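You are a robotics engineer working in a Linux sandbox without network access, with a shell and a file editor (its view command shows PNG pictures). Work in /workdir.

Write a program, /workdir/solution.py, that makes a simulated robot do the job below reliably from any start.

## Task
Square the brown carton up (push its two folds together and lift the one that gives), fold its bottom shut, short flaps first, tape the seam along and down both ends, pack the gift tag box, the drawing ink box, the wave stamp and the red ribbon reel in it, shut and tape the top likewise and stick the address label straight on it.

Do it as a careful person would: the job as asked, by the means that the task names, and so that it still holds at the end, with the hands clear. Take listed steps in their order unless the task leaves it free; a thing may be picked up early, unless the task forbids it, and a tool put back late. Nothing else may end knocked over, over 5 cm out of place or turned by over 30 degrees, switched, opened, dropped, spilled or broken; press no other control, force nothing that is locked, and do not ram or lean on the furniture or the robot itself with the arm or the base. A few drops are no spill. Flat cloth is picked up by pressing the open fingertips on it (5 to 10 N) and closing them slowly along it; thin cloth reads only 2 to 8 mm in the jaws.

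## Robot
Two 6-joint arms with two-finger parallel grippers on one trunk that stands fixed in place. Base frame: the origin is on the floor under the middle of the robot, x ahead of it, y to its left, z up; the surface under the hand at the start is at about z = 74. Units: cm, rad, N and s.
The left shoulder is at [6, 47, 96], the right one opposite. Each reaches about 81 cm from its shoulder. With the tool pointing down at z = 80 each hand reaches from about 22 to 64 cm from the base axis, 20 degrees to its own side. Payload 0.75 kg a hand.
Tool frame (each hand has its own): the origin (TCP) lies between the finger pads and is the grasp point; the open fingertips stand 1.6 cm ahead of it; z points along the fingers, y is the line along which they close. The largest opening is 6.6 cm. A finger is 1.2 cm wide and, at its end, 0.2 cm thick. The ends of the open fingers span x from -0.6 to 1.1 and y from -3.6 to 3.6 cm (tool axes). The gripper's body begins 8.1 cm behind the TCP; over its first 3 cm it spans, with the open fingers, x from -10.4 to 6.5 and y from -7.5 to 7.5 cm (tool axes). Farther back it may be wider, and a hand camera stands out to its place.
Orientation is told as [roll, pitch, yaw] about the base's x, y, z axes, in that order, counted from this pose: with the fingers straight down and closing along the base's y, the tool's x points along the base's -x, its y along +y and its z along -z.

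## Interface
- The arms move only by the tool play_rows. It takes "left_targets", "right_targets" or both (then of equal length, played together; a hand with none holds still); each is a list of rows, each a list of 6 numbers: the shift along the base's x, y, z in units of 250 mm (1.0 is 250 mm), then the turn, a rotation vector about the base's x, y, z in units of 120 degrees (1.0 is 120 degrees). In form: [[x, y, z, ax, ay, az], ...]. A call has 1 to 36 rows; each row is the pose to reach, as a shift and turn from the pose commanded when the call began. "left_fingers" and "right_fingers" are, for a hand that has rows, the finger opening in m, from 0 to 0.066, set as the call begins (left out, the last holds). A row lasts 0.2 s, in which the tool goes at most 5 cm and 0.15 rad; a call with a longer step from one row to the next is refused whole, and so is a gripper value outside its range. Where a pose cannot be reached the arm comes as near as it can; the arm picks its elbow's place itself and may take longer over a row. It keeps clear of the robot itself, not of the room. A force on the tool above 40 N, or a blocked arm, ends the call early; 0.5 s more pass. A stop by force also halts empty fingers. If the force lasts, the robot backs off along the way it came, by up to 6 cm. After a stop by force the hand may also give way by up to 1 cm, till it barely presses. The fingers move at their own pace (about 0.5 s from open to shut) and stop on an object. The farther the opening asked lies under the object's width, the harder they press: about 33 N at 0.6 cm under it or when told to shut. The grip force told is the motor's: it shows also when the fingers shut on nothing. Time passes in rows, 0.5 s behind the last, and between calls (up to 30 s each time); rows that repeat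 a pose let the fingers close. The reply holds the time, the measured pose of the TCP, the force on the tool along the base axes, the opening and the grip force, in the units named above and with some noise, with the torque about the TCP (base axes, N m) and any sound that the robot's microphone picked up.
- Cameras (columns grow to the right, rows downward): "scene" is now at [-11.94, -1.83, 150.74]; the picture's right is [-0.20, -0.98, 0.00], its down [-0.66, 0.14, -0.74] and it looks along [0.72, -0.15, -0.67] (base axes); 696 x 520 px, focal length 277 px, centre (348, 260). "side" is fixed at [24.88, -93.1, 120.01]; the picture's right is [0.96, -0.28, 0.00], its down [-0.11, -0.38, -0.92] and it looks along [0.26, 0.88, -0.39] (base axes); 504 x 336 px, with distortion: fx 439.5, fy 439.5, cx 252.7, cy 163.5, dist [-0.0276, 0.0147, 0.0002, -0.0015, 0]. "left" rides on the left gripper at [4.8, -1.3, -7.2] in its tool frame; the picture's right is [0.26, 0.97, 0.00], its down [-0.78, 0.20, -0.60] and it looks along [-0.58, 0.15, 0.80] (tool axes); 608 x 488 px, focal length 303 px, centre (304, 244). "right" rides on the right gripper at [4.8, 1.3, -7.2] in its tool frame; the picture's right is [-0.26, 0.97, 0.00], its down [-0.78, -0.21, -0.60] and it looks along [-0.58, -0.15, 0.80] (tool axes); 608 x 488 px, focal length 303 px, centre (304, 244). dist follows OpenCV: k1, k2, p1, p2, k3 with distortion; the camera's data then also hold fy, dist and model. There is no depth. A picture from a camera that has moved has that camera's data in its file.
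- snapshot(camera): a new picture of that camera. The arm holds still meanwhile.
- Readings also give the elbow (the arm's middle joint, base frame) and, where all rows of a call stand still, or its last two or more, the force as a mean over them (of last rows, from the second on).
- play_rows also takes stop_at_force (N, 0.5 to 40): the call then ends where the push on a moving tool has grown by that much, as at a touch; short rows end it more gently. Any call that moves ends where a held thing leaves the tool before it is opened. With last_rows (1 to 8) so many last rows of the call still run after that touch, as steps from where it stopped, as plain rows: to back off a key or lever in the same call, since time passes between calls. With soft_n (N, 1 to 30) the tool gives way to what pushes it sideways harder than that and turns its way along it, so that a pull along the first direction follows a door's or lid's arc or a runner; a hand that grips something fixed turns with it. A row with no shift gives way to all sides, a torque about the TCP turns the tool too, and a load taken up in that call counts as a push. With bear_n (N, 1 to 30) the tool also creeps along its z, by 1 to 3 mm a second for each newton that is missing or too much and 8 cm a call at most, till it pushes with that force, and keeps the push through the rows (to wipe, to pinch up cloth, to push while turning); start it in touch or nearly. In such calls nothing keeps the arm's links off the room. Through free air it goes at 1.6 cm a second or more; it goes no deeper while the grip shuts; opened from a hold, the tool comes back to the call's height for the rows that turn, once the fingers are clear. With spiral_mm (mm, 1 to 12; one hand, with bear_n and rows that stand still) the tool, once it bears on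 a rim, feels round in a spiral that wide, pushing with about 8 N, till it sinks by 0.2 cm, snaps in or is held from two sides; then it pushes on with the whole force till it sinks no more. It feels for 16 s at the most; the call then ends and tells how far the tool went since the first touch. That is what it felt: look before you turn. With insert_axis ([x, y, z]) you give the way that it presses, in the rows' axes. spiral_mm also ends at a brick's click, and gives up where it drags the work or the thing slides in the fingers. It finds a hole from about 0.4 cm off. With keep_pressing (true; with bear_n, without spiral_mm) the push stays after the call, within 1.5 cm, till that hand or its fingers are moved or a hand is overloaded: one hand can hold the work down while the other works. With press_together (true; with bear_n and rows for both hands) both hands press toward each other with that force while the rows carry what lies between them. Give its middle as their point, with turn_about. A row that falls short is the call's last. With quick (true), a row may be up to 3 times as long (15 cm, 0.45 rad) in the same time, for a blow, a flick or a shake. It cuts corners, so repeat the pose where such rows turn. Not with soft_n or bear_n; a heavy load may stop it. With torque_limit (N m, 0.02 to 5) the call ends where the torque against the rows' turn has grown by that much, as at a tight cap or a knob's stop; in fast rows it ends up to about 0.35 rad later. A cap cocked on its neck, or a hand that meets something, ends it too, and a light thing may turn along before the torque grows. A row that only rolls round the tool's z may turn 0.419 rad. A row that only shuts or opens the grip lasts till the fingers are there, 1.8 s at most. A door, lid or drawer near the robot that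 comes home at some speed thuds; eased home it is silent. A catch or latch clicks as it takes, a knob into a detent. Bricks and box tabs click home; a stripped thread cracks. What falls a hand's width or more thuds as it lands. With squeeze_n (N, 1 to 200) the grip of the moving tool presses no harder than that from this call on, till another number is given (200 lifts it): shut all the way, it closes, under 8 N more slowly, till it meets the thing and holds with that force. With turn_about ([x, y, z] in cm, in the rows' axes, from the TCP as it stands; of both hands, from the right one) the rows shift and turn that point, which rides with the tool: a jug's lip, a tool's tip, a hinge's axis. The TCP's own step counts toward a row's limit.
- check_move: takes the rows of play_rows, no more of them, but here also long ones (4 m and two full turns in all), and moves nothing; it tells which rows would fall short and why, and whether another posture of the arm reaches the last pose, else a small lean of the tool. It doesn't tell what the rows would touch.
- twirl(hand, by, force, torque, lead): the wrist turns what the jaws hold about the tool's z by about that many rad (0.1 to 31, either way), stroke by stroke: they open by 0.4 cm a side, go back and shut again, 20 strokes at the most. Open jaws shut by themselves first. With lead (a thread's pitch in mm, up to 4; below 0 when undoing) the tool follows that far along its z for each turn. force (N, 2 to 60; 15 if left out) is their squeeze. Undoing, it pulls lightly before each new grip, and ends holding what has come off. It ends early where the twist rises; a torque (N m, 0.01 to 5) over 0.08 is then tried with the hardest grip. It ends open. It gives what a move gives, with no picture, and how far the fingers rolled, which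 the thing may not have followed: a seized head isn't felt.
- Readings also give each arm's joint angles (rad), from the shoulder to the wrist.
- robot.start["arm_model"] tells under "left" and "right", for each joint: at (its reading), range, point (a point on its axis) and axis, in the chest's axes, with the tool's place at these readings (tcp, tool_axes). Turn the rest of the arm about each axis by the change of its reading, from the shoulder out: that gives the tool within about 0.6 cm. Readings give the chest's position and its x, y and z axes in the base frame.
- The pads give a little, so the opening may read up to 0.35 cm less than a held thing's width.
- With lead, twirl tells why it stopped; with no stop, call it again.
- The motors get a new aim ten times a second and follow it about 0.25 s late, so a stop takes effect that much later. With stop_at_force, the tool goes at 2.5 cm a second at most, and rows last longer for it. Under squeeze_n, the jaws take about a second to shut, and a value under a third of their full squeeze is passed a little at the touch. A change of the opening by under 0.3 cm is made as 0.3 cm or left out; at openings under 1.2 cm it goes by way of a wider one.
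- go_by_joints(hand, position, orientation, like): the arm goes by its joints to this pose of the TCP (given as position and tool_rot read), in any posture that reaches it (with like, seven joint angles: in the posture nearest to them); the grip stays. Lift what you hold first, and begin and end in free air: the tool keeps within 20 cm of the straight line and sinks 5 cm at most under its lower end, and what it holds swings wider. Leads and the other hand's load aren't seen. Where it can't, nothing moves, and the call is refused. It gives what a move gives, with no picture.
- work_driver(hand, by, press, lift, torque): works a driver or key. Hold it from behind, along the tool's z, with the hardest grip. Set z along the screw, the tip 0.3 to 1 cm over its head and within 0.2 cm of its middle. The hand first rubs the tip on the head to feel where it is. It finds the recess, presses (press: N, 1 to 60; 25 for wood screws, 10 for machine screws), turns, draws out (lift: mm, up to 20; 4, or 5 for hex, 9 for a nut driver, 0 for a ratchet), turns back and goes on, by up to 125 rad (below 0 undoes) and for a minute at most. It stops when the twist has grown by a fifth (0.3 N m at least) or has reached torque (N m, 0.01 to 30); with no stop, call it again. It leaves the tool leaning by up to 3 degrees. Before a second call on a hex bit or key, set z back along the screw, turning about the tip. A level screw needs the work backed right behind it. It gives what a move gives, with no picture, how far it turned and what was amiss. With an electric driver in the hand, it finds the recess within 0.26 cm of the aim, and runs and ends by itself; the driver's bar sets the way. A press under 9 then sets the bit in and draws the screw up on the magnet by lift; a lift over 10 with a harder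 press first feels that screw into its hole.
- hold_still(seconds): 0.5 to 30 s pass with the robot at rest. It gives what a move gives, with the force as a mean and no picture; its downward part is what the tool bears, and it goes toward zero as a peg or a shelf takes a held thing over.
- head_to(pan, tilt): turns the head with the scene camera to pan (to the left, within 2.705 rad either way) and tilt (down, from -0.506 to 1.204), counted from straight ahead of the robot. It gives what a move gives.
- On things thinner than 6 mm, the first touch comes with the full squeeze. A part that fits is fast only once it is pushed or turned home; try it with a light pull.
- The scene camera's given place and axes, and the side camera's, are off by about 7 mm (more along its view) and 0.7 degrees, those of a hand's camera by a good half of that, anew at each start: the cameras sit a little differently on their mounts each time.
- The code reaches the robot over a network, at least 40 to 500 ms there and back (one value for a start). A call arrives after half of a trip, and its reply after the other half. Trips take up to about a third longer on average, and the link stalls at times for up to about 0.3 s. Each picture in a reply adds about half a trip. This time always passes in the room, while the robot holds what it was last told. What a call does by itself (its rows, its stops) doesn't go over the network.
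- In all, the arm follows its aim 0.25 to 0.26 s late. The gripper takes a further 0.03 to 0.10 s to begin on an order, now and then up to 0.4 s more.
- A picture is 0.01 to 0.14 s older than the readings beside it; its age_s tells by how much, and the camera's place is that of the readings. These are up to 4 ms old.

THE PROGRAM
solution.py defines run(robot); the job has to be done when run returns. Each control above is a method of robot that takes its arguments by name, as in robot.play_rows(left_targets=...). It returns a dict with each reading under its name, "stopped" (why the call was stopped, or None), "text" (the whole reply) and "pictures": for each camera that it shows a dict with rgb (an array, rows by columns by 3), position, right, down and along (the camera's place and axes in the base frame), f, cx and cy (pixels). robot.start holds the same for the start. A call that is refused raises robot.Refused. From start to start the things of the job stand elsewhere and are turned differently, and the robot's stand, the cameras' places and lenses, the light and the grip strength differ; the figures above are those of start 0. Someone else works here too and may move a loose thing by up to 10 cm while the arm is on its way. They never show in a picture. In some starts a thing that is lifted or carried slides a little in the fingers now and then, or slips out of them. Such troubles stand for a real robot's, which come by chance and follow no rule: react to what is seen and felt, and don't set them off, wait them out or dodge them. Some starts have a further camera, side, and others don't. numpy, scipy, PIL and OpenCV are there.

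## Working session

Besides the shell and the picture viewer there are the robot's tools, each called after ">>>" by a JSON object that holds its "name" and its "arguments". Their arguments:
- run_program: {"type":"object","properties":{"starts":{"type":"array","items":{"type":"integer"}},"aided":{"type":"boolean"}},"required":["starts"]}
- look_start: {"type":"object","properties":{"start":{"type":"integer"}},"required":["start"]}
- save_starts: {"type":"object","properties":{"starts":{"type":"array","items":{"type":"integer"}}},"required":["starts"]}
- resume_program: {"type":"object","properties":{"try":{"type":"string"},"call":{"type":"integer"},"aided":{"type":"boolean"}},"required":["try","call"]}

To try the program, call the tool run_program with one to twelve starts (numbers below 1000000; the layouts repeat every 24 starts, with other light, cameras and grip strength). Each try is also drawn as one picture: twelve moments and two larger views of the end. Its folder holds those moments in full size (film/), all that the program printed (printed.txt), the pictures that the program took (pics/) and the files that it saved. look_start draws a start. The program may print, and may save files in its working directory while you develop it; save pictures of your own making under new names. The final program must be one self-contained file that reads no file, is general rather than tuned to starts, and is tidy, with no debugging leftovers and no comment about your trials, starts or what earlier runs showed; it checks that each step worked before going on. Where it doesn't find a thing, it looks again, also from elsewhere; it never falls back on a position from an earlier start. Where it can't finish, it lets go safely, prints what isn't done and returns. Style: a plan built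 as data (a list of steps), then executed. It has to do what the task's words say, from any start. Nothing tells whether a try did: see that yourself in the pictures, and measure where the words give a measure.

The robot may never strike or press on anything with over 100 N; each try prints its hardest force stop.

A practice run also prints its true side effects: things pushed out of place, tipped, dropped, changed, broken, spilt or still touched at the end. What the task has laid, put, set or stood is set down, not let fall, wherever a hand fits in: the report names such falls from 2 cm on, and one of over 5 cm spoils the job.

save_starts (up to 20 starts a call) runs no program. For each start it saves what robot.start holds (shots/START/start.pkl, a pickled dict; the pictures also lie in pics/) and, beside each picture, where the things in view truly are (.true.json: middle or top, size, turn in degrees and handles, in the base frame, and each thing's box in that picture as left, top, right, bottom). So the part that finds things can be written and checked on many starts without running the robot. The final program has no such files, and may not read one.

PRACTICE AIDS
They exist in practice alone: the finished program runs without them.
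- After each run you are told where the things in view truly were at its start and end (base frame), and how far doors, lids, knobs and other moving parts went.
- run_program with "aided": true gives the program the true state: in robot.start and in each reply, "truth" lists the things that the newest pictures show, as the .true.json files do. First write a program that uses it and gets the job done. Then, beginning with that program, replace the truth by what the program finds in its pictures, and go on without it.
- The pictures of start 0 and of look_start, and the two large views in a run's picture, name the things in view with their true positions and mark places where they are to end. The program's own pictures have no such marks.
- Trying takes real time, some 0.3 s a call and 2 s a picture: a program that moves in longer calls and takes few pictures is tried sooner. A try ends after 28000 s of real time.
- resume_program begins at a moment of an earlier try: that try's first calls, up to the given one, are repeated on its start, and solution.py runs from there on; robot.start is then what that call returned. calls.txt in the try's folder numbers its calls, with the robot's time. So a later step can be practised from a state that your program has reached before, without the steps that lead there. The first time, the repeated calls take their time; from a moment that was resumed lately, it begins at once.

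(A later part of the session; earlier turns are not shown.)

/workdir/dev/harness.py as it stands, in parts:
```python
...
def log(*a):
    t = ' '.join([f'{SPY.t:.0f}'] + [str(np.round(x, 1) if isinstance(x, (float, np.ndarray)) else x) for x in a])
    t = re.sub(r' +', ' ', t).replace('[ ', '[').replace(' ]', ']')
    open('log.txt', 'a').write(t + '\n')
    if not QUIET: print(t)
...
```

>>> {"name": "run_program", "arguments": {"starts": [1,10,12,16,2,5], "aided": true}}

```text
start 1: the program ran to its end; ended at 627 s after 432 calls; force stops 0; side effects: none; picture: runs/084_start1/film.png
truly, at the start (base frame, cm): brown carton middle [50.2, -20.8, 74.2], turned -111.0 degrees; gift tag box middle [40.3, 7.9, 75.5], turned -90.0 degrees; brown carton inside top [46.1, -19.2, 81.3], turned -111.0 degrees; drawing ink box middle [45.8, -5.0, 76.7], turned -5.0 degrees; wave stamp middle [62.5, -5.3, 75.3], turned -18.0 degrees; red ribbon reel middle [49.1, 6.2, 75.2], turned 113.0 degrees; address label middle [62.4, 7.8, 81.5], turned -85.0 degrees; brown carton back bottom flap middle [37.1, -30.7, 75.1], turned to 0.0 degrees (shut 90.0, open 0.0); brown carton front bottom flap middle [42.2, -17.7, 74.2], turned to 0.0 degrees (shut 90.0, open 0.0); brown carton right bottom flap middle [36.3, -33.6, 74.4], turned to -0.0 degrees (shut 90.0, open 0.0); brown carton left bottom flap middle [43.7, -15.0, 74.8], turned to 0.0 degrees (shut 90.0, open 0.0); brown carton back wall middle [45.1, -33.8, 75.1], turned to 178.0 degrees (shut 90.0, open 0.0); brown carton left wall middle [51.3, -18.0, 74.8], turned to 2.0 degrees (shut 90.0, open 0.0); brown carton back top flap middle [53.1, -37.0, 75.1], turned to 0.0 degrees (shut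 90.0, open 0.0); brown carton front top flap middle [58.3, -24.0, 74.2], turned to 0.0 degrees (shut 90.0, open 0.0); brown carton left top flap middle [59.0, -21.0, 74.8], turned to 0.0 degrees (shut 90.0, open 0.0)
truly, at the end (base frame, cm): brown carton middle [42.0, -12.7, 86.1], turned -32.0 degrees; gift tag box middle [48.4, -89.0, 75.5], turned 135.0 degrees; brown carton inside top [45.7, -6.6, 90.6], turned -32.0 degrees; drawing ink box middle [37.1, -90.0, 76.7], turned -144.0 degrees; wave stamp middle [57.7, -78.1, 75.3], turned -1.0 degrees; red ribbon reel middle [36.0, -78.1, 75.2], turned 57.0 degrees; address label middle [62.4, 7.8, 81.5], turned -85.0 degrees; blue tape gun middle [50.3, -61.4, 76.9], turned 0.0 degrees; brown carton left wall middle [37.3, -1.4, 86.1], turned to 87.4 degrees (shut 90.0, open 0.0); brown carton left bottom flap middle [40.3, -3.4, 91.3], turned to 83.1 degrees (shut 90.0, open 0.0); brown carton back bottom flap middle [50.0, -0.9, 94.8], turned to 1.0 degrees (shut 90.0, open 0.0); brown carton back wall middle [50.0, -0.8, 86.1], turned to 92.6 degrees (shut 90.0, open 0.0); brown carton left top flap middle [37.3, -1.4, 77.9], turned to 0.0 degrees (shut 90.0, open 0.0); brown carton front bottom flap middle [41.6, -13.3, 94.7], turned to -10.8 degrees (shut 90.0, open 0.0); brown carton back top flap middle [50.0, -0.9, 77.5], turned to 1.3 degrees (shut 90.0, open 0.0); brown carton right bottom flap middle [51.8, -10.2, 91.8], turned to 73.3 degrees (shut 90.0, open 0.0)
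truly, parts that move: brown carton back bottom flap turns from 90 (shut) to 0 (open) degrees: 0 at the start, -6.4 to 14.3 on the way, 1 at the end; brown carton front bottom flap turns from 90 (shut) to 0 (open) degrees: 0 at the start, -31.7 to 0.2 on the way, -10.8 at the end; brown carton right bottom flap turns from 90 (shut) to 0 (open) degrees: -0 at the start, -0 to 144.2 on the way, 73.3 at the end; brown carton left bottom flap turns from 90 (shut) to 0 (open) degrees: 0 at the start, 0 to 147.9 on the way, 83.1 at the end; brown carton back wall turns from 90 (shut) to 0 (open) degrees: 178 at the start, 45 to 178 on the way, 92.6 at the end; brown carton left wall turns from 90 (shut) to 0 (open) degrees: 2 at the start, 2 to 135 on the way, 87.4 at the end; brown carton back top flap turns from 90 (shut) to 0 (open) degrees: 0 at the start, 0 to 8.7 on the way, 1.3 at the end; brown carton front top flap turns from 90 (shut) to 0 (open) degrees: 0 at the start, -5.1 to 1.2 on the way, 1.2 at the end
Trouble in "move the near goods aside": stopped in row 3 (right hand): the held thing left the tool; the comma
Trouble in "fold the long bottom flaps": stopped in row 2 (left hand): the arm was blocked (hand on something 
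Trouble in "fold the long bottom flaps": stopped in row 2 (left hand): the arm was blocked (hand on something 
Trouble in "fold the long bottom flaps": stopped in row 2 (left hand): the arm was blocked (hand on something 
Trouble in "fold the long bottom flaps": stopped in row 2 (left hand): the arm was blocked (hand on something 
Not done: fold the long bottom flaps; tape the bottom; lay the tape gun aside; check the bottom tape; turn the
pictures 60 last step: fold the long bottom flaps 432

start 10: the program ran to its end; ended at 1188 s after 767 calls; force stops 2, the hardest at 40 N; side effects: none; picture: runs/084_start10/film.png
truly, at the start (base frame, cm): brown carton middle [45.2, -12.2, 74.2], turned -98.0 degrees; gift tag box middle [35.0, 7.8, 75.5], turned 63.0 degrees; brown carton inside top [40.8, -11.6, 81.3], turned -98.0 degrees; drawing ink box middle [44.0, 5.8, 76.7], turned 105.0 degrees; wave stamp middle [52.2, 9.1, 75.3], turned -107.0 degrees; red ribbon reel middle [44.5, 16.5, 75.2], turned 88.0 degrees; address label middle [62.5, 11.3, 81.5], turned -108.0 degrees; brown carton front bottom flap middle [36.6, -11.0, 74.2], turned to 0.0 degrees (shut 90.0, open 0.0); brown carton back bottom flap middle [34.7, -24.9, 75.1], turned to 0.0 degrees (shut 90.0, open 0.0); brown carton left bottom flap middle [37.4, -8.1, 74.8], turned to 0.0 degrees (shut 90.0, open 0.0); brown carton right bottom flap middle [34.7, -27.9, 74.4], turned to -0.0 degrees (shut 90.0, open 0.0); brown carton left wall middle [45.6, -9.2, 74.8], turned to 2.0 degrees (shut 90.0, open 0.0); brown carton back wall middle [43.2, -26.1, 75.1], turned to 178.0 degrees (shut 90.0, open 0.0); brown carton left top flap middle [53.8, -10.4, 74.8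], turned to 0.0 degrees (shut 90.0, open 0.0); brown carton front top flap middle [53.7, -13.4, 74.2], turned to 0.0 degrees (shut 90.0, open 0.0); brown carton back top flap middle [51.8, -27.3, 75.1], turned to 0.0 degrees (shut 90.0, open 0.0)
truly, at the end (base frame, cm): brown carton middle [39.8, -16.5, 86.1], turned -31.0 degrees; gift tag box middle [37.3, -88.8, 75.5], turned -54.0 degrees; brown carton inside top [43.5, -10.4, 90.6], turned -31.0 degrees; drawing ink box middle [49.5, -87.8, 76.7], turned 12.0 degrees; wave stamp middle [38.1, -99.1, 75.3], turned 153.0 degrees; red ribbon reel middle [36.6, -76.3, 75.2], turned -33.0 degrees; address label middle [62.5, 11.3, 81.5], turned -108.0 degrees; blue tape gun middle [52.9, -50.8, 76.9], turned 17.0 degrees; brown carton left wall middle [34.8, -5.1, 86.1], turned to 90.2 degrees (shut 90.0, open 0.0); brown carton left bottom flap middle [37.9, -6.9, 90.8], turned to 89.7 degrees (shut 90.0, open 0.0); brown carton back bottom flap middle [45.4, -7.3, 91.2], turned to 89.7 degrees (shut 90.0, open 0.0); brown carton back wall middle [47.2, -4.2, 86.1], turned to 89.8 degrees (shut 90.0, open 0.0); brown carton front bottom flap middle [41.7, -13.5, 91.3], turned to 88.3 degrees (shut 90.0, open 0.0); brown carton left top flap middle [34.7, -5.0, 77.9], turned to -1.2 degrees (shut 90.0, open 0.0); brown carton right bottom flap middle [49.2, -13.8, 90.8], turned to 89.6 degrees (shut 90.0, open 0.0); brown carton back top flap middle [47.4, -3.8, 77.5], turned to -7.2 degrees (shut 90.0, open 0.0)
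truly, parts that move: brown carton front bottom flap turns from 90 (shut) to 0 (open) degrees: 0 at the start, 0 to 90.3 on the way, 88.3 at the end; brown carton back bottom flap turns from 90 (shut) to 0 (open) degrees: 0 at the start, -1.4 to 90.3 on the way, 89.7 at the end; brown carton left bottom flap turns from 90 (shut) to 0 (open) degrees: 0 at the start, 0 to 143.3 on the way, 89.7 at the end; brown carton right bottom flap turns from 90 (shut) to 0 (open) degrees: -0 at the start, -0 to 150.2 on the way, 89.6 at the end; brown carton left wall turns from 90 (shut) to 0 (open) degrees: 2 at the start, 2 to 135 on the way, 90.2 at the end; brown carton back wall turns from 90 (shut) to 0 (open) degrees: 178 at the start, 45 to 178 on the way, 89.8 at the end; brown carton left top flap turns from 90 (shut) to 0 (open) degrees: 0 at the start, -1.2 to 0 on the way, -1.2 at the end; brown carton front top flap turns from 90 (shut) to 0 (open) degrees: 0 at the start, -0.4 to 20.1 on the way, 7.4 at the end
Trouble in "check the bottom tape": the tape did not cover the seam
Trouble in "check the bottom tape": stopped in row 7 (right hand): the held thing left the tool; the commanded
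Trouble in "check the bottom tape": the tape did not cover the seam
Trouble in "check the bottom tape": the right arm cannot follow its path at [ 62. -17. 108.]
Trouble in "recover": stopped in row 2 (right hand): the force on the tool passed its limit at 40 N (the readi
Trouble in "recover": stopped in row 4 (right hand): the force on the tool passed its limit at 40 N (the readi
Not done: check the bottom tape; turn the carton over; spread its long flaps; pack the gift tag box; pack the 
pictures 165 last step: check the bottom tape 767

start 12: the program ran to its end; ended at 871 s after 608 calls; force stops 0; side effects: none; picture: runs/084_start12/film.png
truly, at the start (base frame, cm): brown carton middle [51.1, -13.1, 74.2], turned -98.0 degrees; gift tag box middle [33.9, 15.4, 75.5], turned 96.0 degrees; brown carton inside top [46.7, -12.4, 81.3], turned -98.0 degrees; drawing ink box middle [41.6, 10.5, 76.7], turned 5.0 degrees; wave stamp middle [51.7, 4.8, 75.3], turned -90.0 degrees; red ribbon reel middle [49.3, 17.2, 75.2], turned -8.0 degrees; address label middle [60.3, 10.1, 81.5], turned -84.0 degrees; brown carton back bottom flap middle [40.6, -25.7, 75.1], turned to 0.0 degrees (shut 90.0, open 0.0); brown carton front bottom flap middle [42.5, -11.8, 74.2], turned to 0.0 degrees (shut 90.0, open 0.0); brown carton right bottom flap middle [40.5, -28.7, 74.4], turned to -0.0 degrees (shut 90.0, open 0.0); brown carton left bottom flap middle [43.3, -8.9, 74.8], turned to 0.0 degrees (shut 90.0, open 0.0); brown carton back wall middle [49.1, -26.9, 75.1], turned to 178.0 degrees (shut 90.0, open 0.0); brown carton right wall middle [48.7, -29.9, 74.4], turned to 2.0 degrees (shut 90.0, open 0.0); brown carton left wall middle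 [51.5, -10.1, 74.8], turned to 2.0 degrees (shut 90.0, open 0.0); brown carton back top flap middle [57.7, -28.1, 75.1], turned to 0.0 degrees (shut 90.0, open 0.0); brown carton front top flap middle [59.6, -14.3, 74.2], turned to 0.0 degrees (shut 90.0, open 0.0)
truly, at the end (base frame, cm): brown carton middle [32.8, -11.5, 86.1], turned -26.0 degrees; gift tag box middle [36.8, -77.7, 75.5], turned -45.0 degrees; brown carton inside top [36.0, -5.0, 90.6], turned -26.0 degrees; drawing ink box middle [37.0, -90.2, 76.7], turned -180.0 degrees; wave stamp middle [57.6, -78.4, 75.3], turned 174.0 degrees; red ribbon reel middle [48.5, -88.5, 75.2], turned -124.0 degrees; address label middle [60.3, 10.1, 81.5], turned -84.0 degrees; brown carton back bottom flap middle [38.4, -1.5, 93.4], turned to 53.2 degrees (shut 90.0, open 0.0); brown carton left bottom flap middle [30.2, -2.4, 90.8], turned to 89.8 degrees (shut 90.0, open 0.0); brown carton back wall middle [39.7, 1.1, 86.1], turned to 92.8 degrees (shut 90.0, open 0.0); brown carton left wall middle [27.1, -0.7, 86.1], turned to 87.2 degrees (shut 90.0, open 0.0); blue tape gun middle [55.2, -47.7, 76.9], turned 14.0 degrees; brown carton back top flap middle [39.7, 1.1, 77.5], turned to 0.4 degrees (shut 90.0, open 0.0); brown carton left top flap middle [27.1, -0.7, 77.9], turned to 0.0 degrees (shut 90.0, open 0.0); brown carton front bottom flap middle [33.4, -10.3, 94.5], turned to 21.0 degrees (shut 90.0, open 0.0); brown carton right bottom flap middle [42.3, -8.0, 90.8], turned to 90.0 degrees (shut 90.0, open 0.0)
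truly, parts that move: brown carton back bottom flap turns from 90 (shut) to 0 (open) degrees: 0 at the start, -1.4 to 90.3 on the way, 53.2 at the end; brown carton front bottom flap turns from 90 (shut) to 0 (open) degrees: 0 at the start, 0 to 50.3 on the way, 21 at the end; brown carton right bottom flap turns from 90 (shut) to 0 (open) degrees: -0 at the start, -0 to 154.2 on the way, 90 at the end; brown carton left bottom flap turns from 90 (shut) to 0 (open) degrees: 0 at the start, 0 to 152.5 on the way, 89.8 at the end; brown carton back wall turns from 90 (shut) to 0 (open) degrees: 178 at the start, 45 to 178 on the way, 92.8 at the end; brown carton right wall turns from 90 (shut) to 0 (open) degrees: 2 at the start, 2 to 135 on the way, 87.2 at the end; brown carton left wall turns from 90 (shut) to 0 (open) degrees: 2 at the start, 2 to 135 on the way, 87.2 at the end; brown carton back top flap turns from 90 (shut) to 0 (open) degrees: 0 at the start, -0.4 to 4.4 on the way, 0.4 at the end
Trouble in "move the near goods aside": the right arm cannot follow its path at [34. 18. 79.]
Trouble in "recover": the right arm cannot follow its path at [34. 18. 79.]
Trouble in "recover": the right arm cannot follow its path at [34. 18. 79.]
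Trouble in "recover": the right arm cannot follow its path at [34. 18. 79.]
Trouble in "recover": the right arm cannot follow its path at [34. 18. 79.]
Trouble in "fold the long bottom flaps": stopped in row 2 (left hand): the arm was blocked (hand on something 
Trouble in "tape the bottom": the tape does not stick
Trouble in "tape the bottom": the tape does not stick
Trouble in "tape the bottom": the tape gun is not to be seen in the hand
Trouble in "tape the bottom": the tape gun is not to be seen in the hand
Not done: tape the bottom; lay the tape gun aside; check the bottom tape; turn the carton over; spread its lon
pictures 113 last step: tape the bottom 608

start 16: the program ran to its end; ended at 1016 s after 758 calls; force stops 0; side effects: none; picture: runs/084_start16/film.png
truly, at the start (base frame, cm): brown carton middle [44.0, -8.9, 74.2], turned -96.0 degrees; gift tag box middle [31.6, 12.9, 75.5], turned 161.0 degrees; brown carton inside top [39.6, -8.4, 81.3], turned -96.0 degrees; drawing ink box middle [32.4, 22.5, 76.7], turned 101.0 degrees; wave stamp middle [42.7, 10.4, 75.3], turned 177.0 degrees; red ribbon reel middle [43.6, 17.3, 75.2], turned -77.0 degrees; address label middle [53.5, 11.9, 81.5], turned -104.0 degrees; brown carton left bottom flap middle [36.1, -5.0, 74.8], turned to 0.0 degrees (shut 90.0, open 0.0); brown carton front bottom flap middle [35.4, -7.9, 74.2], turned to 0.0 degrees (shut 90.0, open 0.0); brown carton back bottom flap middle [33.9, -21.8, 75.1], turned to 0.0 degrees (shut 90.0, open 0.0); brown carton left wall middle [44.3, -5.9, 74.8], turned to 2.0 degrees (shut 90.0, open 0.0); brown carton back wall middle [42.5, -22.8, 75.1], turned to 178.0 degrees (shut 90.0, open 0.0); brown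 carton left top flap middle [52.5, -6.8, 74.8], turned to 0.0 degrees (shut 90.0, open 0.0); brown carton front top flap middle [52.6, -9.8, 74.2], turned to 0.0 degrees (shut 90.0, open 0.0); brown carton back top flap middle [51.1, -23.7, 75.1], turned to 0.0 degrees (shut 90.0, open 0.0); label feeder middle [56.1, 11.3, 77.7], turned -104.0 degrees
truly, at the end (base frame, cm): brown carton middle [29.8, 0.2, 86.1], turned 1.0 degrees; gift tag box middle [44.6, -76.3, 75.5], turned -38.0 degrees; brown carton inside top [29.7, 7.4, 90.6], turned 1.0 degrees; drawing ink box middle [32.7, -77.1, 76.7], turned -50.0 degrees; wave stamp middle [45.0, -88.1, 75.3], turned -48.0 degrees; red ribbon reel middle [32.8, -89.0, 75.2], turned 166.0 degrees; address label middle [53.5, 11.9, 81.5], turned -104.0 degrees; brown carton back bottom flap middle [29.9, 11.0, 91.2], turned to 89.5 degrees (shut 90.0, open 0.0); brown carton back wall middle [29.8, 14.6, 86.1], turned to 91.2 degrees (shut 90.0, open 0.0); brown carton left bottom flap middle [23.2, 7.2, 90.8], turned to 89.6 degrees (shut 90.0, open 0.0); brown carton front bottom flap middle [29.8, 3.8, 91.3], turned to 88.4 degrees (shut 90.0, open 0.0); brown carton back top flap middle [29.8, 14.5, 77.5], turned to 1.3 degrees (shut 90.0, open 0.0); brown carton left wall middle [19.6, 7.2, 86.1], turned to 88.8 degrees (shut 90.0, open 0.0); blue tape gun middle [50.9, -45.4, 76.9], turned 20.0 degrees; brown carton left top flap middle [19.7, 7.2, 77.9], turned to 0.9 degrees (shut 90.0, open 0.0); brown carton front top flap middle [29.8, 0.1, 77.5], turned to -1.2 degrees (shut 90.0, open 0.0)
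truly, parts that move: brown carton left bottom flap turns from 90 (shut) to 0 (open) degrees: 0 at the start, 0 to 146.9 on the way, 89.6 at the end; brown carton front bottom flap turns from 90 (shut) to 0 (open) degrees: 0 at the start, -1.2 to 90.3 on the way, 88.4 at the end; brown carton back bottom flap turns from 90 (shut) to 0 (open) degrees: 0 at the start, -1.4 to 90.3 on the way, 89.5 at the end; brown carton left wall turns from 90 (shut) to 0 (open) degrees: 2 at the start, 2 to 135 on the way, 88.8 at the end; brown carton back wall turns from 90 (shut) to 0 (open) degrees: 178 at the start, 45 to 178 on the way, 91.2 at the end; brown carton left top flap turns from 90 (shut) to 0 (open) degrees: 0 at the start, 0 to 1.3 on the way, 0.9 at the end; brown carton front top flap turns from 90 (shut) to 0 (open) degrees: 0 at the start, -1.4 to 3.2 on the way, -1.2 at the end; brown carton back top flap turns from 90 (shut) to 0 (open) degrees: 0 at the start, -2.7 to 5.4 on the way, 1.3 at the end
Trouble in "square the carton up": the fold has not lifted
Trouble in "check the bottom tape": nothing is felt under the fingers
Trouble in "check the bottom tape": the left arm cannot follow its path at [28.  7. 95.]
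Trouble in "check the bottom tape": the right hand cannot reach [ 45.  -9. 110.]
Trouble in "check the bottom tape": the right hand cannot reach [ 45.  -9. 110.]
Not done: check the bottom tape; turn the carton over; spread its long flaps; pack the gift tag box; pack the 
pictures 140 last step: check the bottom tape 758

start 2: the program ran to its end; ended at 612 s after 448 calls; force stops 0; side effects: carton left is still touched; picture: runs/084_start2/film.png
truly, at the start (base frame, cm): brown carton middle [42.1, -20.0, 74.2], turned -64.0 degrees; gift tag box middle [40.9, -1.5, 75.5], turned 42.0 degrees; brown carton inside top [38.1, -22.0, 81.3], turned -64.0 degrees; drawing ink box middle [36.1, 8.6, 76.7], turned -2.0 degrees; wave stamp middle [63.5, -19.9, 75.3], turned -174.0 degrees; red ribbon reel middle [47.4, 8.0, 75.2], turned -93.0 degrees; address label middle [58.8, 2.6, 81.5], turned -83.0 degrees; brown carton left bottom flap middle [33.4, -20.9, 74.8], turned to 0.0 degrees (shut 90.0, open 0.0); brown carton front bottom flap middle [34.3, -23.8, 74.2], turned to 0.0 degrees (shut 90.0, open 0.0); brown carton left wall middle [40.8, -17.3, 74.8], turned to 2.0 degrees (shut 90.0, open 0.0); brown carton back bottom flap middle [40.5, -36.4, 75.1], turned to 0.0 degrees (shut 90.0, open 0.0); brown carton back wall middle [48.3, -32.6, 75.1], turned to 178.0 degrees (shut 90.0, open 0.0); brown carton right bottom flap middle [42.2, -38.9, 74.4], turned to -0.0 degrees (shut 90.0, open 0.0); brown carton left top flap middle [48.2, -13.7, 74.8], turned to 0.0 degrees (shut 90.0, open 0.0); brown carton front top flap middle [49.9, -16.2, 74.2], turned to 0.0 degrees (shut 90.0, open 0.0); brown carton back top flap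 middle [56.0, -28.8, 75.1], turned to 0.0 degrees (shut 90.0, open 0.0)
truly, at the end (base frame, cm): brown carton middle [25.9, -3.8, 85.7], turned -31.0 degrees; gift tag box middle [36.4, -90.0, 75.5], turned -54.0 degrees; brown carton inside top [29.0, 2.3, 90.6], turned -31.0 degrees; drawing ink box middle [48.4, -89.2, 76.7], turned -135.0 degrees; wave stamp middle [36.1, -78.1, 75.3], turned 171.0 degrees; red ribbon reel middle [57.4, -78.6, 75.2], turned -134.0 degrees; address label middle [58.8, 2.6, 81.5], turned -83.0 degrees; brown carton back bottom flap middle [30.2, 5.7, 91.4], turned to 89.1 degrees (shut 90.0, open 0.0); brown carton back wall middle [32.7, 8.8, 86.6], turned to 87.5 degrees (shut 90.0, open 0.0); brown carton left bottom flap middle [23.2, 6.0, 90.1], turned to 89.7 degrees (shut 90.0, open 0.0); brown carton left wall middle [20.6, 7.7, 85.1], turned to 92.5 degrees (shut 90.0, open 0.0); brown carton front bottom flap middle [27.1, -0.8, 91.2], turned to 86.6 degrees (shut 90.0, open 0.0); brown carton right bottom flap middle [34.3, -1.1, 91.5], turned to 89.6 degrees (shut 90.0, open 0.0); blue tape gun middle [48.5, -50.9, 76.9], turned 4.0 degrees; brown carton back top flap middle [33.7, 8.8, 78.0], turned to 0.4 degrees (shut 90.0, open 0.0); brown carton left top flap middle [21.6, 7.7, 76.9], turned to -0.0 degrees (shut 90.0, open 0.0)
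truly, parts that move: brown carton left bottom flap turns from 90 (shut) to 0 (open) degrees: 0 at the start, 0 to 152.2 on the way, 89.7 at the end; brown carton front bottom flap turns from 90 (shut) to 0 (open) degrees: 0 at the start, -1.4 to 90.3 on the way, 86.6 at the end; brown carton left wall turns from 90 (shut) to 0 (open) degrees: 2 at the start, 2 to 135 on the way, 92.5 at the end; brown carton back bottom flap turns from 90 (shut) to 0 (open) degrees: 0 at the start, -1.4 to 90.4 on the way, 89.1 at the end; brown carton back wall turns from 90 (shut) to 0 (open) degrees: 178 at the start, 45 to 178 on the way, 87.5 at the end; brown carton right bottom flap turns from 90 (shut) to 0 (open) degrees: -0 at the start, -0 to 154.4 on the way, 89.6 at the end; brown carton left top flap turns from 90 (shut) to 0 (open) degrees: 0 at the start, 0 to 0 on the way, -0 at the end; brown carton front top flap turns from 90 (shut) to 0 (open) degrees: 0 at the start, -0.4 to 6.8 on the way, 1 at the end
Trouble in "tape the bottom": nothing is felt under the fingers
Trouble in "tape the bottom": the right hand cannot reach [ 35. -19. 110.]
Trouble in "tape the bottom": the right hand cannot reach [ 35. -19. 110.]
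Trouble in "tape the bottom": the right hand cannot reach [ 35. -19. 110.]
Not done: tape the bottom; lay the tape gun aside; check the bottom tape; turn the carton over; spread its lon
pictures 76 last step: tape the bottom 448

start 5: the program ran to its end; ended at 1336 s after 1017 calls; force stops 0; side effects: none; picture: runs/084_start5/film.png
truly, at the start (base frame, cm): gift tag box middle [40.3, 1.5, 75.5], turned 177.0 degrees; brown carton inside top [48.5, -14.0, 81.3], turned -90.0 degrees; drawing ink box middle [41.3, 17.5, 76.7], turned 27.0 degrees; wave stamp middle [52.2, 1.8, 75.3], turned -128.0 degrees; red ribbon reel middle [53.4, 12.2, 75.2], turned 11.0 degrees; address label middle [65.5, 9.0, 81.5], turned -90.0 degrees; brown carton back bottom flap middle [44.4, -28.0, 75.1], turned to 0.0 degrees (shut 90.0, open 0.0); brown carton front bottom flap middle [44.4, -14.0, 74.2], turned to 0.0 degrees (shut 90.0, open 0.0); brown carton left bottom flap middle [44.8, -11.0, 74.8], turned to 0.0 degrees (shut 90.0, open 0.0); brown carton back wall middle [53.0, -28.0, 75.1], turned to 178.0 degrees (shut 90.0, open 0.0); brown carton left wall middle [53.0, -11.0, 74.8], turned to 2.0 degrees (shut 90.0, open 0.0); brown carton back top flap middle [61.6, -28.0, 75.1], turned to 0.0 degrees (shut 90.0, open 0.0); brown carton front top flap middle [61.6, -14.0, 74.2], turned to 0.0 degrees (shut 90.0, open 0.0); brown carton left top flap middle [61.2, -11.0, 74.8], turned to 0.0 degrees (shut 90.0, open 0.0); blue tape gun middle [56.4, -49.3, 76.9], turned 5.0 degrees
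truly, at the end (base frame, cm): brown carton middle [51.5, -11.4, 79.2], turned -71.0 degrees; gift tag box middle [41.4, -7.6, 76.2], turned 20.0 degrees; brown carton inside top [44.7, -13.7, 74.8], turned -71.0 degrees; drawing ink box middle [47.8, -12.5, 77.1], turned 20.0 degrees; wave stamp middle [43.1, -19.2, 76.1], turned 21.0 degrees; red ribbon reel middle [41.9, -14.3, 75.7], turned 104.0 degrees; address label middle [65.5, 9.0, 81.5], turned -90.0 degrees; blue tape gun middle [56.2, -60.7, 76.9], turned 1.0 degrees; brown carton back top flap middle [35.9, -16.9, 87.2], turned to -36.4 degrees (shut 90.0, open 0.0); brown carton right top flap middle [46.7, -20.1, 84.2], turned to 85.9 degrees (shut 90.0, open 0.0); brown carton right wall middle [47.9, -23.5, 79.2], turned to 88.8 degrees (shut 90.0, open 0.0); brown carton left wall middle [41.4, -4.2, 79.2], turned to 88.8 degrees (shut 90.0, open 0.0); brown carton left top flap middle [42.6, -7.5, 84.3], turned to 83.9 degrees (shut 90.0, open 0.0); brown carton back wall middle [37.9, -16.2, 79.2], turned to 91.2 degrees (shut 90.0, open 0.0); brown carton right bottom flap middle [46.7, -20.1, 74.5], turned to 89.7 degrees (shut 90.0, open 0.0)
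truly, parts that move: brown carton back bottom flap turns from 90 (shut) to 0 (open) degrees: 0 at the start, -1.4 to 90.5 on the way, 90 at the end; brown carton front bottom flap turns from 90 (shut) to 0 (open) degrees: 0 at the start, 0 to 90.3 on the way, 90 at the end; brown carton left bottom flap turns from 90 (shut) to 0 (open) degrees: 0 at the start, 0 to 155.4 on the way, 89.7 at the end; brown carton back wall turns from 90 (shut) to 0 (open) degrees: 178 at the start, 45 to 178 on the way, 91.2 at the end; brown carton left wall turns from 90 (shut) to 0 (open) degrees: 2 at the start, 2 to 135 on the way, 88.8 at the end; brown carton back top flap turns from 90 (shut) to 0 (open) degrees: 0 at the start, -73.3 to 2.3 on the way, -36.4 at the end; brown carton front top flap turns from 90 (shut) to 0 (open) degrees: 0 at the start, -72 to 1.7 on the way, -35.6 at the end; brown carton left top flap turns from 90 (shut) to 0 (open) degrees: 0 at the start, 0 to 150 on the way, 83.9 at the end
Trouble in "check the bottom tape": the tape did not cover the seam
Trouble in "check the bottom tape": the tape did not cover the seam
Trouble in "fold the long top flaps": the left hand cannot reach [ 32. -18.  92.]
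Trouble in "fold the long top flaps": the left hand cannot reach [ 32. -18.  92.]
Trouble in "fold the long top flaps": the left hand cannot reach [ 32. -18.  92.]
Trouble in "fold the long top flaps": the left hand cannot reach [ 32. -18.  92.]
Not done: fold the long top flaps; tape the top; put the tape gun back; check the top tape; slide the carton a
pictures 203 last step: fold the long top flaps 1017
```

```bash
cd /workdir; cat > st.sh <<'EOF'
#!/bin/bash
cd /workdir
for d in runs/$1_*; do echo == $d; grep 'TROUBLE\|ODD' $d/log.txt|cut -c1-${2:-150}; grep '#' $d/log.txt|tail -1; done
EOF
chmod +x st.sh; ./st.sh 084
```

```text
== runs/084_start1
91 TROUBLE in move the near goods aside : stopped in row 3 (right hand): the held thing left the tool; the commanded pose is now the measured one ['mo
512 TROUBLE in fold the long bottom flaps : stopped in row 2 (left hand): the arm was blocked (hand on something outside); the commanded pose is now t
541 TROUBLE in fold the long bottom flaps : stopped in row 2 (left hand): the arm was blocked (hand on something outside); the commanded pose is now t
588 TROUBLE in fold the long bottom flaps : stopped in row 2 (left hand): the arm was blocked (hand on something outside); the commanded pose is now t
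617 TROUBLE in fold the long bottom flaps : stopped in row 2 (left hand): the arm was blocked (hand on something outside); the commanded pose is now t
468 #315 fold the short bottom flaps
== runs/084_start10
898 TROUBLE in check the bottom tape : the tape did not cover the seam ['check_tape:2041']
929 TROUBLE in check the bottom tape : stopped in row 7 (right hand): the held thing left the tool; the commanded pose is now the measured one ['check
1097 TROUBLE in check the bottom tape : the tape did not cover the seam ['check_tape:2041']
1152 TROUBLE in check the bottom tape : the right arm cannot follow its path at [62. -17. 108.] ['check_tape:2039', 'tape_seam:2014', 'start_tape:1987
741 #474 lay the tape gun aside
== runs/084_start12
111 TROUBLE in move the near goods aside : the right arm cannot follow its path at [34. 18. 79.] ['move_aside:1344', 'move_one:1329', 'pick:1197']
566 TROUBLE in fold the long bottom flaps : stopped in row 2 (left hand): the arm was blocked (hand on something outside); the commanded pose is now t
697 TROUBLE in tape the bottom : the tape does not stick ['tape_seam:2014', 'start_tape:1993']
777 TROUBLE in tape the bottom : the tape does not stick ['tape_seam:2014', 'start_tape:1993']
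808 TROUBLE in tape the bottom : the tape gun is not to be seen in the hand ['tape_seam:2014', 'start_tape:1984']
843 TROUBLE in tape the bottom : the tape gun is not to be seen in the hand ['tape_seam:2014', 'start_tape:1984']
611 #411 fold the long bottom flaps
== runs/084_start16
394 TROUBLE in square the carton up : the fold has not lifted ['square_carton:1607', 'lift_fold:1521']
917 TROUBLE in check the bottom tape : nothing is felt under the fingers ['check_tape:2039', 'tape_seam:2018', 'hold_at:1974']
970 TROUBLE in check the bottom tape : the left arm cannot follow its path at [28. 7. 95.] ['check_tape:2039', 'tape_seam:2016', 'hold_at:1972']
982 TROUBLE in check the bottom tape : the right hand cannot reach [45. -9. 110.] ['check_tape:2039', 'tape_seam:2011', 'travel:458']
991 TROUBLE in check the bottom tape : the right hand cannot reach [45. -9. 110.] ['check_tape:2039', 'tape_seam:2011', 'travel:458']
811 #593 lay the tape gun aside
== runs/084_start2
558 TROUBLE in tape the bottom : nothing is felt under the fingers ['tape_seam:2018', 'hold_at:1974', 'press:415']
571 TROUBLE in tape the bottom : the right hand cannot reach [35. -19. 110.] ['tape_seam:2011', 'travel:458']
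579 TROUBLE in tape the bottom : the right hand cannot reach [35. -19. 110.] ['tape_seam:2011', 'travel:458']
587 TROUBLE in tape the bottom : the right hand cannot reach [35. -19. 110.] ['tape_seam:2011', 'travel:458']
458 #326 fold the long bottom flaps
== runs/084_start5
818 TROUBLE in check the bottom tape : the tape did not cover the seam ['check_tape:2041']
956 TROUBLE in check the bottom tape : the tape did not cover the seam ['check_tape:2041']
1315 TROUBLE in fold the long top flaps : the left hand cannot reach [32. -18. 92.] ['fold_long_flaps:1873', 'bring_box:1760', 'swing:1741']
1320 TROUBLE in fold the long top flaps : the left hand cannot reach [32. -18. 92.] ['fold_long_flaps:1873', 'bring_box:1760', 'swing:1741']
1326 TROUBLE in fold the long top flaps : the left hand cannot reach [32. -18. 92.] ['fold_long_flaps:1873', 'bring_box:1760', 'swing:1741']
1331 TROUBLE in fold the long top flaps : the left hand cannot reach [32. -18. 92.] ['fold_long_flaps:1873', 'bring_box:1760', 'swing:1741']
1311 #987 fold the short top flaps
```

```bash
cd /workdir; cat > tl.sh <<'EOF'
#!/bin/bash
# tl.sh run start t0 t1 : compact taping log
awk -v a=$3 -v b=$4 '$1>=a && $1<=b' /workdir/runs/$1_start$2/log.txt | grep -v ' part ' | awk '/ stage /{s=$3" "$4" "$5" w"$7" h"$8; next} /gun est/{sub(/gun est/,s" est"); s=""} {print}' | sed 's/ bank/ b/g; s/\. / /g; s/\.\]/]/g; s/ez \[[^]]*\]//' | cut -c1-${5:-150}
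EOF
chmod +x tl.sh; ./tl.sh 084 2 458 560
```

```text
458 box [43.8 -8.5 -27.8 2.9 51.2 52.9 88.6 88] 0.9 0.9 0.9
458 TRUE c [43.6 -8.4 86.1] ex -27.1  th 87 bb51 fb49 lb89 rb89
458 flaps ([0.0, 0.0], 58) ([0.0, 52.0], 71) ([52.0, -0.0], 78) ([51.0, 53.0], 93)
458 #326 fold the long bottom flaps
458 box [43.8 -8.5 -27.8 3 51.3 52.8 89.1 88] 1.0 0.9 0.9
458 TRUE c [43.6 -8.4 86.1] ex -27.1  th 87 bb51 fb49 lb89 rb89
466 gun (42, 180) [42 -63 0] [42.1 -63.3 0.4] ([[41.7, -63.5, 76.9]], 1.0)
496 felt left 1.8 0.66
498 box [43.7 -8.1 -27.3 2.5 95.5 91.7 88 90] 1.0 0.9 0.7
498 TRUE c [43.5 -8 86.1] ex -27.1  th 87 bb90 fb90 lb90 rb90
504  est [14.6 1.3 1.7] b -6 TRUE [14.9 1.1 1.5] b -6 yaw 1 lean 11 F [1 2 -6] 0.7 -5.5
506  est [14.7 0.3 2.2] b -1 TRUE [15 0.4 2.2] b -2 yaw 1 lean 11 F [-1 -3 -4] 0.1 0.2
508 15 -3 4 w2.2 h0 est [14.8 0.7 -2.7] b -2 TRUE [15.1 1 -2.8] b -3 yaw -3 lean 3 F [-6 -7 -7] 0.0 -0.0
510 14.5 -6 0 w2.2 h0 est [14.3 0.3 -5.7] b -2 TRUE [14.6 0.3 -5.8] b -2 yaw 0 lean 0 F [-0 -1 -3] -0.0 -0.2
512 11.6 -6 0 w2.2 h0 est [10.4 -0.1 -6.5] b -1 TRUE [11.7 0.1 -6.9] b -2 yaw 2 lean 0 F [8 3 -5] -0.0 0.4
514 11.6 -4 3 w2.2 h1 est [10.4 0.1 -4.8] b -1 TRUE [11.5 0.3 -5.1] b -2 yaw 2 lean 3 F [11 8 -2] -0.0 0.1
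516 11.6 -2 6 w2.2 h2 est [10.3 -0.1 -3] b -1 TRUE [11.6 0.2 -3.1] b -2 yaw 2 lean 6 F [9 7 -3] 0.1 0.1
518 11.6 0 9 w2.2 h2 est [10.2 0.1 -1.1] b -1 TRUE [11.7 0.6 -1.3] b -2 yaw 1 lean 10 F [4 2 -6] 0.0 0.1
520 11.9 2.2 12 w2.2 h2 est [11.6 0.1 1.4] b -1 TRUE [12.3 0.4 1.2] b -2 yaw 1 lean 12 F [1 3 -7] -0.1 -0.3
522 9.5 2.2 17 w2.2 h2 est [9.5 -0.2 1.6] b -1 TRUE [10 0.2 1.5] b -2 yaw -1 lean 16 F [4 8 -1] -0.0 -0.2
523 9 1.3 18 w2.2 h3 est [10.3 -0.7 0.9] b -1 TRUE [10.9 -0.5 0.8] b -1 yaw 2 lean 19 F [5 4 -1] -0.1 -0.1
525 7.3 1.3 21 w2.2 h3 est [9.9 -1.2 0.7] b 0 TRUE [11.1 -0.8 0.3] b 0 yaw 0 lean 25 F [7 7 2] 0.1 0.0
527 5.3 1.3 24 w2.3 h3 est [8.8 -1 0.7] b 1 TRUE [11 -0.3 0.3] b 0 yaw 0 lean 32 F [8 6 2] 0.1 0.3
528 heard snap
534 felt left 0.0 0.26
537 2 1.3 30 w2.2 h4 est [2.9 0.4 -0.5] b 1 TRUE [11.6 -0.4 -1.9] b 0 yaw -6 lean 30 F [4 8 -4] 0.0 0.0
540 -1.5 1.3 36 w2.2 h5 est [1.3 -0.2 0.6] b 1 TRUE [11.5 -1.1 -1.5] b 1 yaw -4 lean 38 F [6 2 -2] 0.0 0.0
542 -5 1.3 42 w2.3 h5 est [-0.8 -0.3 1] b 2 TRUE [11.4 -1 -0.9] b 0 yaw -3 lean 50 F [8 -3 -2] 0.0 0.0
544 -8 1.3 46 w2.3 h5 est [-1.6 -0.5 1.4] b 3 TRUE [11.6 -0.7 -0.5] b 1 yaw 2 lean 55 F [13 -5 -3] 0.0 0.0
558 TROUBLE in tape the bottom : nothing is felt under the fingers ['tape_seam:2018', 'hold_at:1974', 'press:415']
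```

```bash
cd /workdir; grep -n '#\|blues' runs/084_start5/log.txt | cut -c1-100 | sed -n '8,30p'; grep blues runs/084_start1[06]/log.txt | cut -c1-120
```

```text
90:455 #336 fold the short bottom flaps
114:536 #398 fold the long bottom flaps
217:662 #507 tape the bottom
218:676 #512 lay the tape gun aside
221:683 blues -7 -56 -57 -59 -57 -60 -61 -61 -62 -62 1 -1
332:830 blues -4 -54 -55 -57 -58 -58 -59 -61 -62 -61 0 0
437:967 blues -57 -55 -59 -57 -58 -59 -59 -61 -61 -62 -58 -55
438:967 #740 check the bottom tape
450:1026 blues 11 13 15 10 8 6 0 -1 1 -1
451:1026 #775 turn the carton over
458:1043 #786 spread its long flaps
467:1084 #818 pack the gift tag box
476:1135 #857 pack the drawing ink box
487:1185 #897 pack the wave stamp
496:1221 #925 pack the red ribbon reel
502:1246 #940 turn its ends to the hands
519:1311 #987 fold the short top flaps
runs/084_start10/log.txt:748 blues -58 -57 -58 -58 -59 -60 -62 -60 -61 -61 0 1
runs/084_start10/log.txt:910 blues -56 -58 -58 -60 -59 -59 -62 -61 -62 -61 0 0
runs/084_start10/log.txt:940 blues -56 -57 -57 -59 -59 -61 -61 -61 -61 -62 1 0
runs/084_start10/log.txt:1109 blues -60 -58 -58 -60 -59 -60 -62 -62 -62 -63 0 0
runs/084_start16/log.txt:818 blues -62 -61 -62 -60 -62 -62 -61 -63 -63 -64 1 0
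runs/084_start16/log.txt:929 blues -50 -50 -49 -52 -53 -53 -56 -58 -59 -61 3 0
runs/084_start16/log.txt:980 blues -50 -48 -51 -53 -52 -54 -55 -56 -56 -58 2 -2
runs/084_start16/log.txt:989 blues -49 -48 -49 -52 -53 -54 -56 -56 -56 -57 -1 0
```

```bash
cd /workdir; ./tl.sh 084 5 585 662 | grep -v 'box\|flaps'; echo; ./tl.sh 084 5 905 950 | grep -v 'box\|flaps' | tail -16
```

```text
585 14.5 -6 0 w2.2 h0 est [13.6 0.5 -4.8] b -3 TRUE [13.4 0.3 -4.4] b -3 yaw 1 lean -1 F [-0 0 -3] 0.0 -0.3
587 11.6 -6 0 w2.2 h0 est [10.9 -0.3 -5.7] b -2 TRUE [11.6 -0.5 -5.5] b -2 yaw 1 lean 1 F [11 5 -3] 0.0 0.2
589 11.6 -4 3 w2.2 h1 est [10.8 -0.4 -4.1] b -1 TRUE [11.6 -0.2 -3.9] b -2 yaw 0 lean 5 F [10 4 -4] -0.0 0.2
590 11.6 -2 6 w2.2 h1 est [10.7 -0 -2.2] b -1 TRUE [11.4 0.3 -2] b -3 yaw -1 lean 7 F [7 1 -6] 0.0 0.0
592 11.6 0 9 w2.2 h2 est [9.7 0.9 0.7] b -2 TRUE [10.5 0.9 0.9] b -3 yaw 1 lean 10 F [5 1 -4] 0.0 0.1
594 11.9 2.2 12 w2.2 h3 est [11.1 -0 2.5] b -1 TRUE [10.8 0.1 2.6] b -2 yaw -1 lean 11 F [2 4 -5] -0.0 0.3
596 9.5 2.2 17 w2.2 h3 est [9 -0.1 2.3] b -1 TRUE [8.8 -0.1 2.5] b -2 yaw 0 lean 17 F [5 7 -2] -0.0 -0.1
597 9 1.3 18 w2.2 h3 est [8.4 -0.6 1.1] b 0 TRUE [8.2 -0.6 1.2] b -1 yaw -1 lean 17 F [5 7 0] -0.0 0.2
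599 7.3 1.3 21 w2.2 h4 est [7 -0.4 1.2] b 0 TRUE [6.6 -0.3 1.2] b -1 yaw 1 lean 20 F [3 7 2] 0.0 0.3
601 5.3 1.3 24 w2.2 h5 est [5.1 0 1.4] b -1 TRUE [4.8 0 1.1] b -1 yaw 1 lean 24 F [2 6 1] -0.0 -0.0
613 felt left 1.4 -0.01
616 2 1.3 30 w2.2 h7 est [1.7 0.1 1.3] b 0 TRUE [1.6 0.1 1.2] b -1 yaw 2 lean 30 F [3 6 0] 0.0 0.0
619 -1.5 1.3 36 w2.2 h8 est [-2 -0.2 1.4] b 0 TRUE [-2.1 -0 1.2] b -1 yaw 2 lean 36 F [1 3 0] 0.0 0.0
622 -5 1.3 42 w2.2 h9 est [-5.2 -0.1 1.4] b 0 TRUE [-5.4 -0 1.1] b -1 yaw 1 lean 42 F [0 -2 2] 0.0 0.0
624 -8 1.3 46 w2.2 h10 est [-8.2 0.1 1.3] b 0 TRUE [-8.4 0.2 1.1] b -1 yaw 2 lean 46 F [2 -6 -3] -0.0 -0.0
634 felt left 0.9 0.06
638 -10.3 1.3 48 w2.2 h10 est [-11.2 -0.3 0.6] b 0 TRUE [-11.4 -0.1 0.4] b -1 yaw 1 lean 46 F [1 -3 -4] 0.0 0.1
640 -11.9 0.2 51 w2.2 h10 est [-12 -0 1.5] b -1 TRUE [-12.3 0.9 0.6] b -2 yaw 3 lean 52 F [2 -4 -4] 0.5 0.8
642 -12.2 -1.3 54 w2.2 h10 est [-11.4 0.9 0.6] b -1 TRUE [-11.6 1.9 -0.1] b -3 yaw 2 lean 55 F [-0 1 -2] -0.0 -0.0
643 -11.6 -3 57 w2.2 h10 est [-11.3 -0 -1.5] b -1 TRUE [-11.6 1 -2.4] b -2 yaw 3 lean 57 F [-3 0 -2] 0.1 0.1
645 -11.6 -4.8 58 w2.2 h10 est [-11.2 -0.2 -3.5] b -1 TRUE [-11.7 1 -4.4] b -2 yaw 3 lean 58 F [-3 -0 -2] 0.0 0.1
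646 -11.6 -6.6 58 w2.2 h10 est [-11.3 0 -4.9] b -1 TRUE [-11.6 1.1 -5.9] b -2 yaw 3 lean 59 F [-3 -0 -2] 0.0 0.0
649 -11.6 -6.6 44 w2.2 h0 est [-11.2 0.3 -5.8] b -1 TRUE [-11.8 1.2 -6.7] b -3 yaw 2 lean 44 F [-5 6 -6] -0.1 -0.1
651 heard snap
651 -11.6 -6.6 36 w2.2 h1 est [-11.7 0.2 -5.6] b -1 TRUE [-12.1 1.2 -6.3] b -3 yaw 3 lean 37 F [-7 6 -3] 0.0 0.0
652 -11.8 -6.6 30 w2.2 h1 est [-12.4 0.2 -5.4] b -2 TRUE [-12.9 1 -6.1] b -3 yaw 3 lean 30 F [-7 4 -3] -0.0 -0.0
662 #507 tape the bottom

911 felt left 0.5 0.00
915 -10.3 1.3 48 w2.2 h10 est [-9.6 -0.2 1.2] b 1 TRUE [-9.6 0 1] b 0 yaw 1 lean 50 F [3 -4 1] 0.1 0.3
917 -11.9 0.2 51 w2.2 h10 est [-11.4 0.3 0.7] b 0 TRUE [-11.5 0.9 0.2] b -1 yaw 1 lean 52 F [3 -6 -5] 0.1 0.2
919 -12.2 -1.3 54 w2.2 h10 est [-11.3 0.1 -0.7] b -1 TRUE [-11.6 0.9 -1.2] b -2 yaw 1 lean 55 F [-2 1 -2] 0.2 0.4
920 -11.6 -3 57 w2.2 h11 est [-10.9 0.2 -2.3] b -1 TRUE [-11.7 1.1 -3.4] b -2 yaw 1 lean 56 F [-3 -0 -3] 0.1 0.2
922 -11.6 -4.8 58 w2.2 h12 est [-10.9 0.1 -4.1] b -1 TRUE [-11.7 1.1 -5.1] b -2 yaw 2 lean 57 F [-3 1 -2] 0.1 0.1
924 -11.6 -6.6 58 w2.2 h12 est [-11.1 0.2 -5.9] b -1 TRUE [-11.7 1.3 -6.9] b -2 yaw 2 lean 57 F [-5 -0 -1] 0.0 0.1
926 -11.6 -6.6 44 w2.2 h0 est [-10.8 -0.2 -6.4] b 0 TRUE [-11.6 1.2 -7.2] b -2 yaw 2 lean 44 F [-8 5 -5] 0.1 0.3
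928 -11.6 -6.6 36 w2.2 h0 est [-11.7 0.5 -6.2] b -1 TRUE [-12.6 1.4 -7.1] b -2 yaw 1 lean 35 F [-7 5 -2] 0.0 0.0
929 -11.8 -6.6 30 w2.2 h0 est [-12.2 0.2 -5.9] b -1 TRUE [-13.4 1.2 -6.8] b -2 yaw 3 lean 29 F [-7 4 -1] 0.0 0.0
931 -12 -6.6 24 w2.2 h0 est [-12.9 0.4 -5.7] b -2 TRUE [-14 1.2 -6.5] b -3 yaw 0 lean 22 F [-9 4 2] 0.0 0.0
935 heard snap
```

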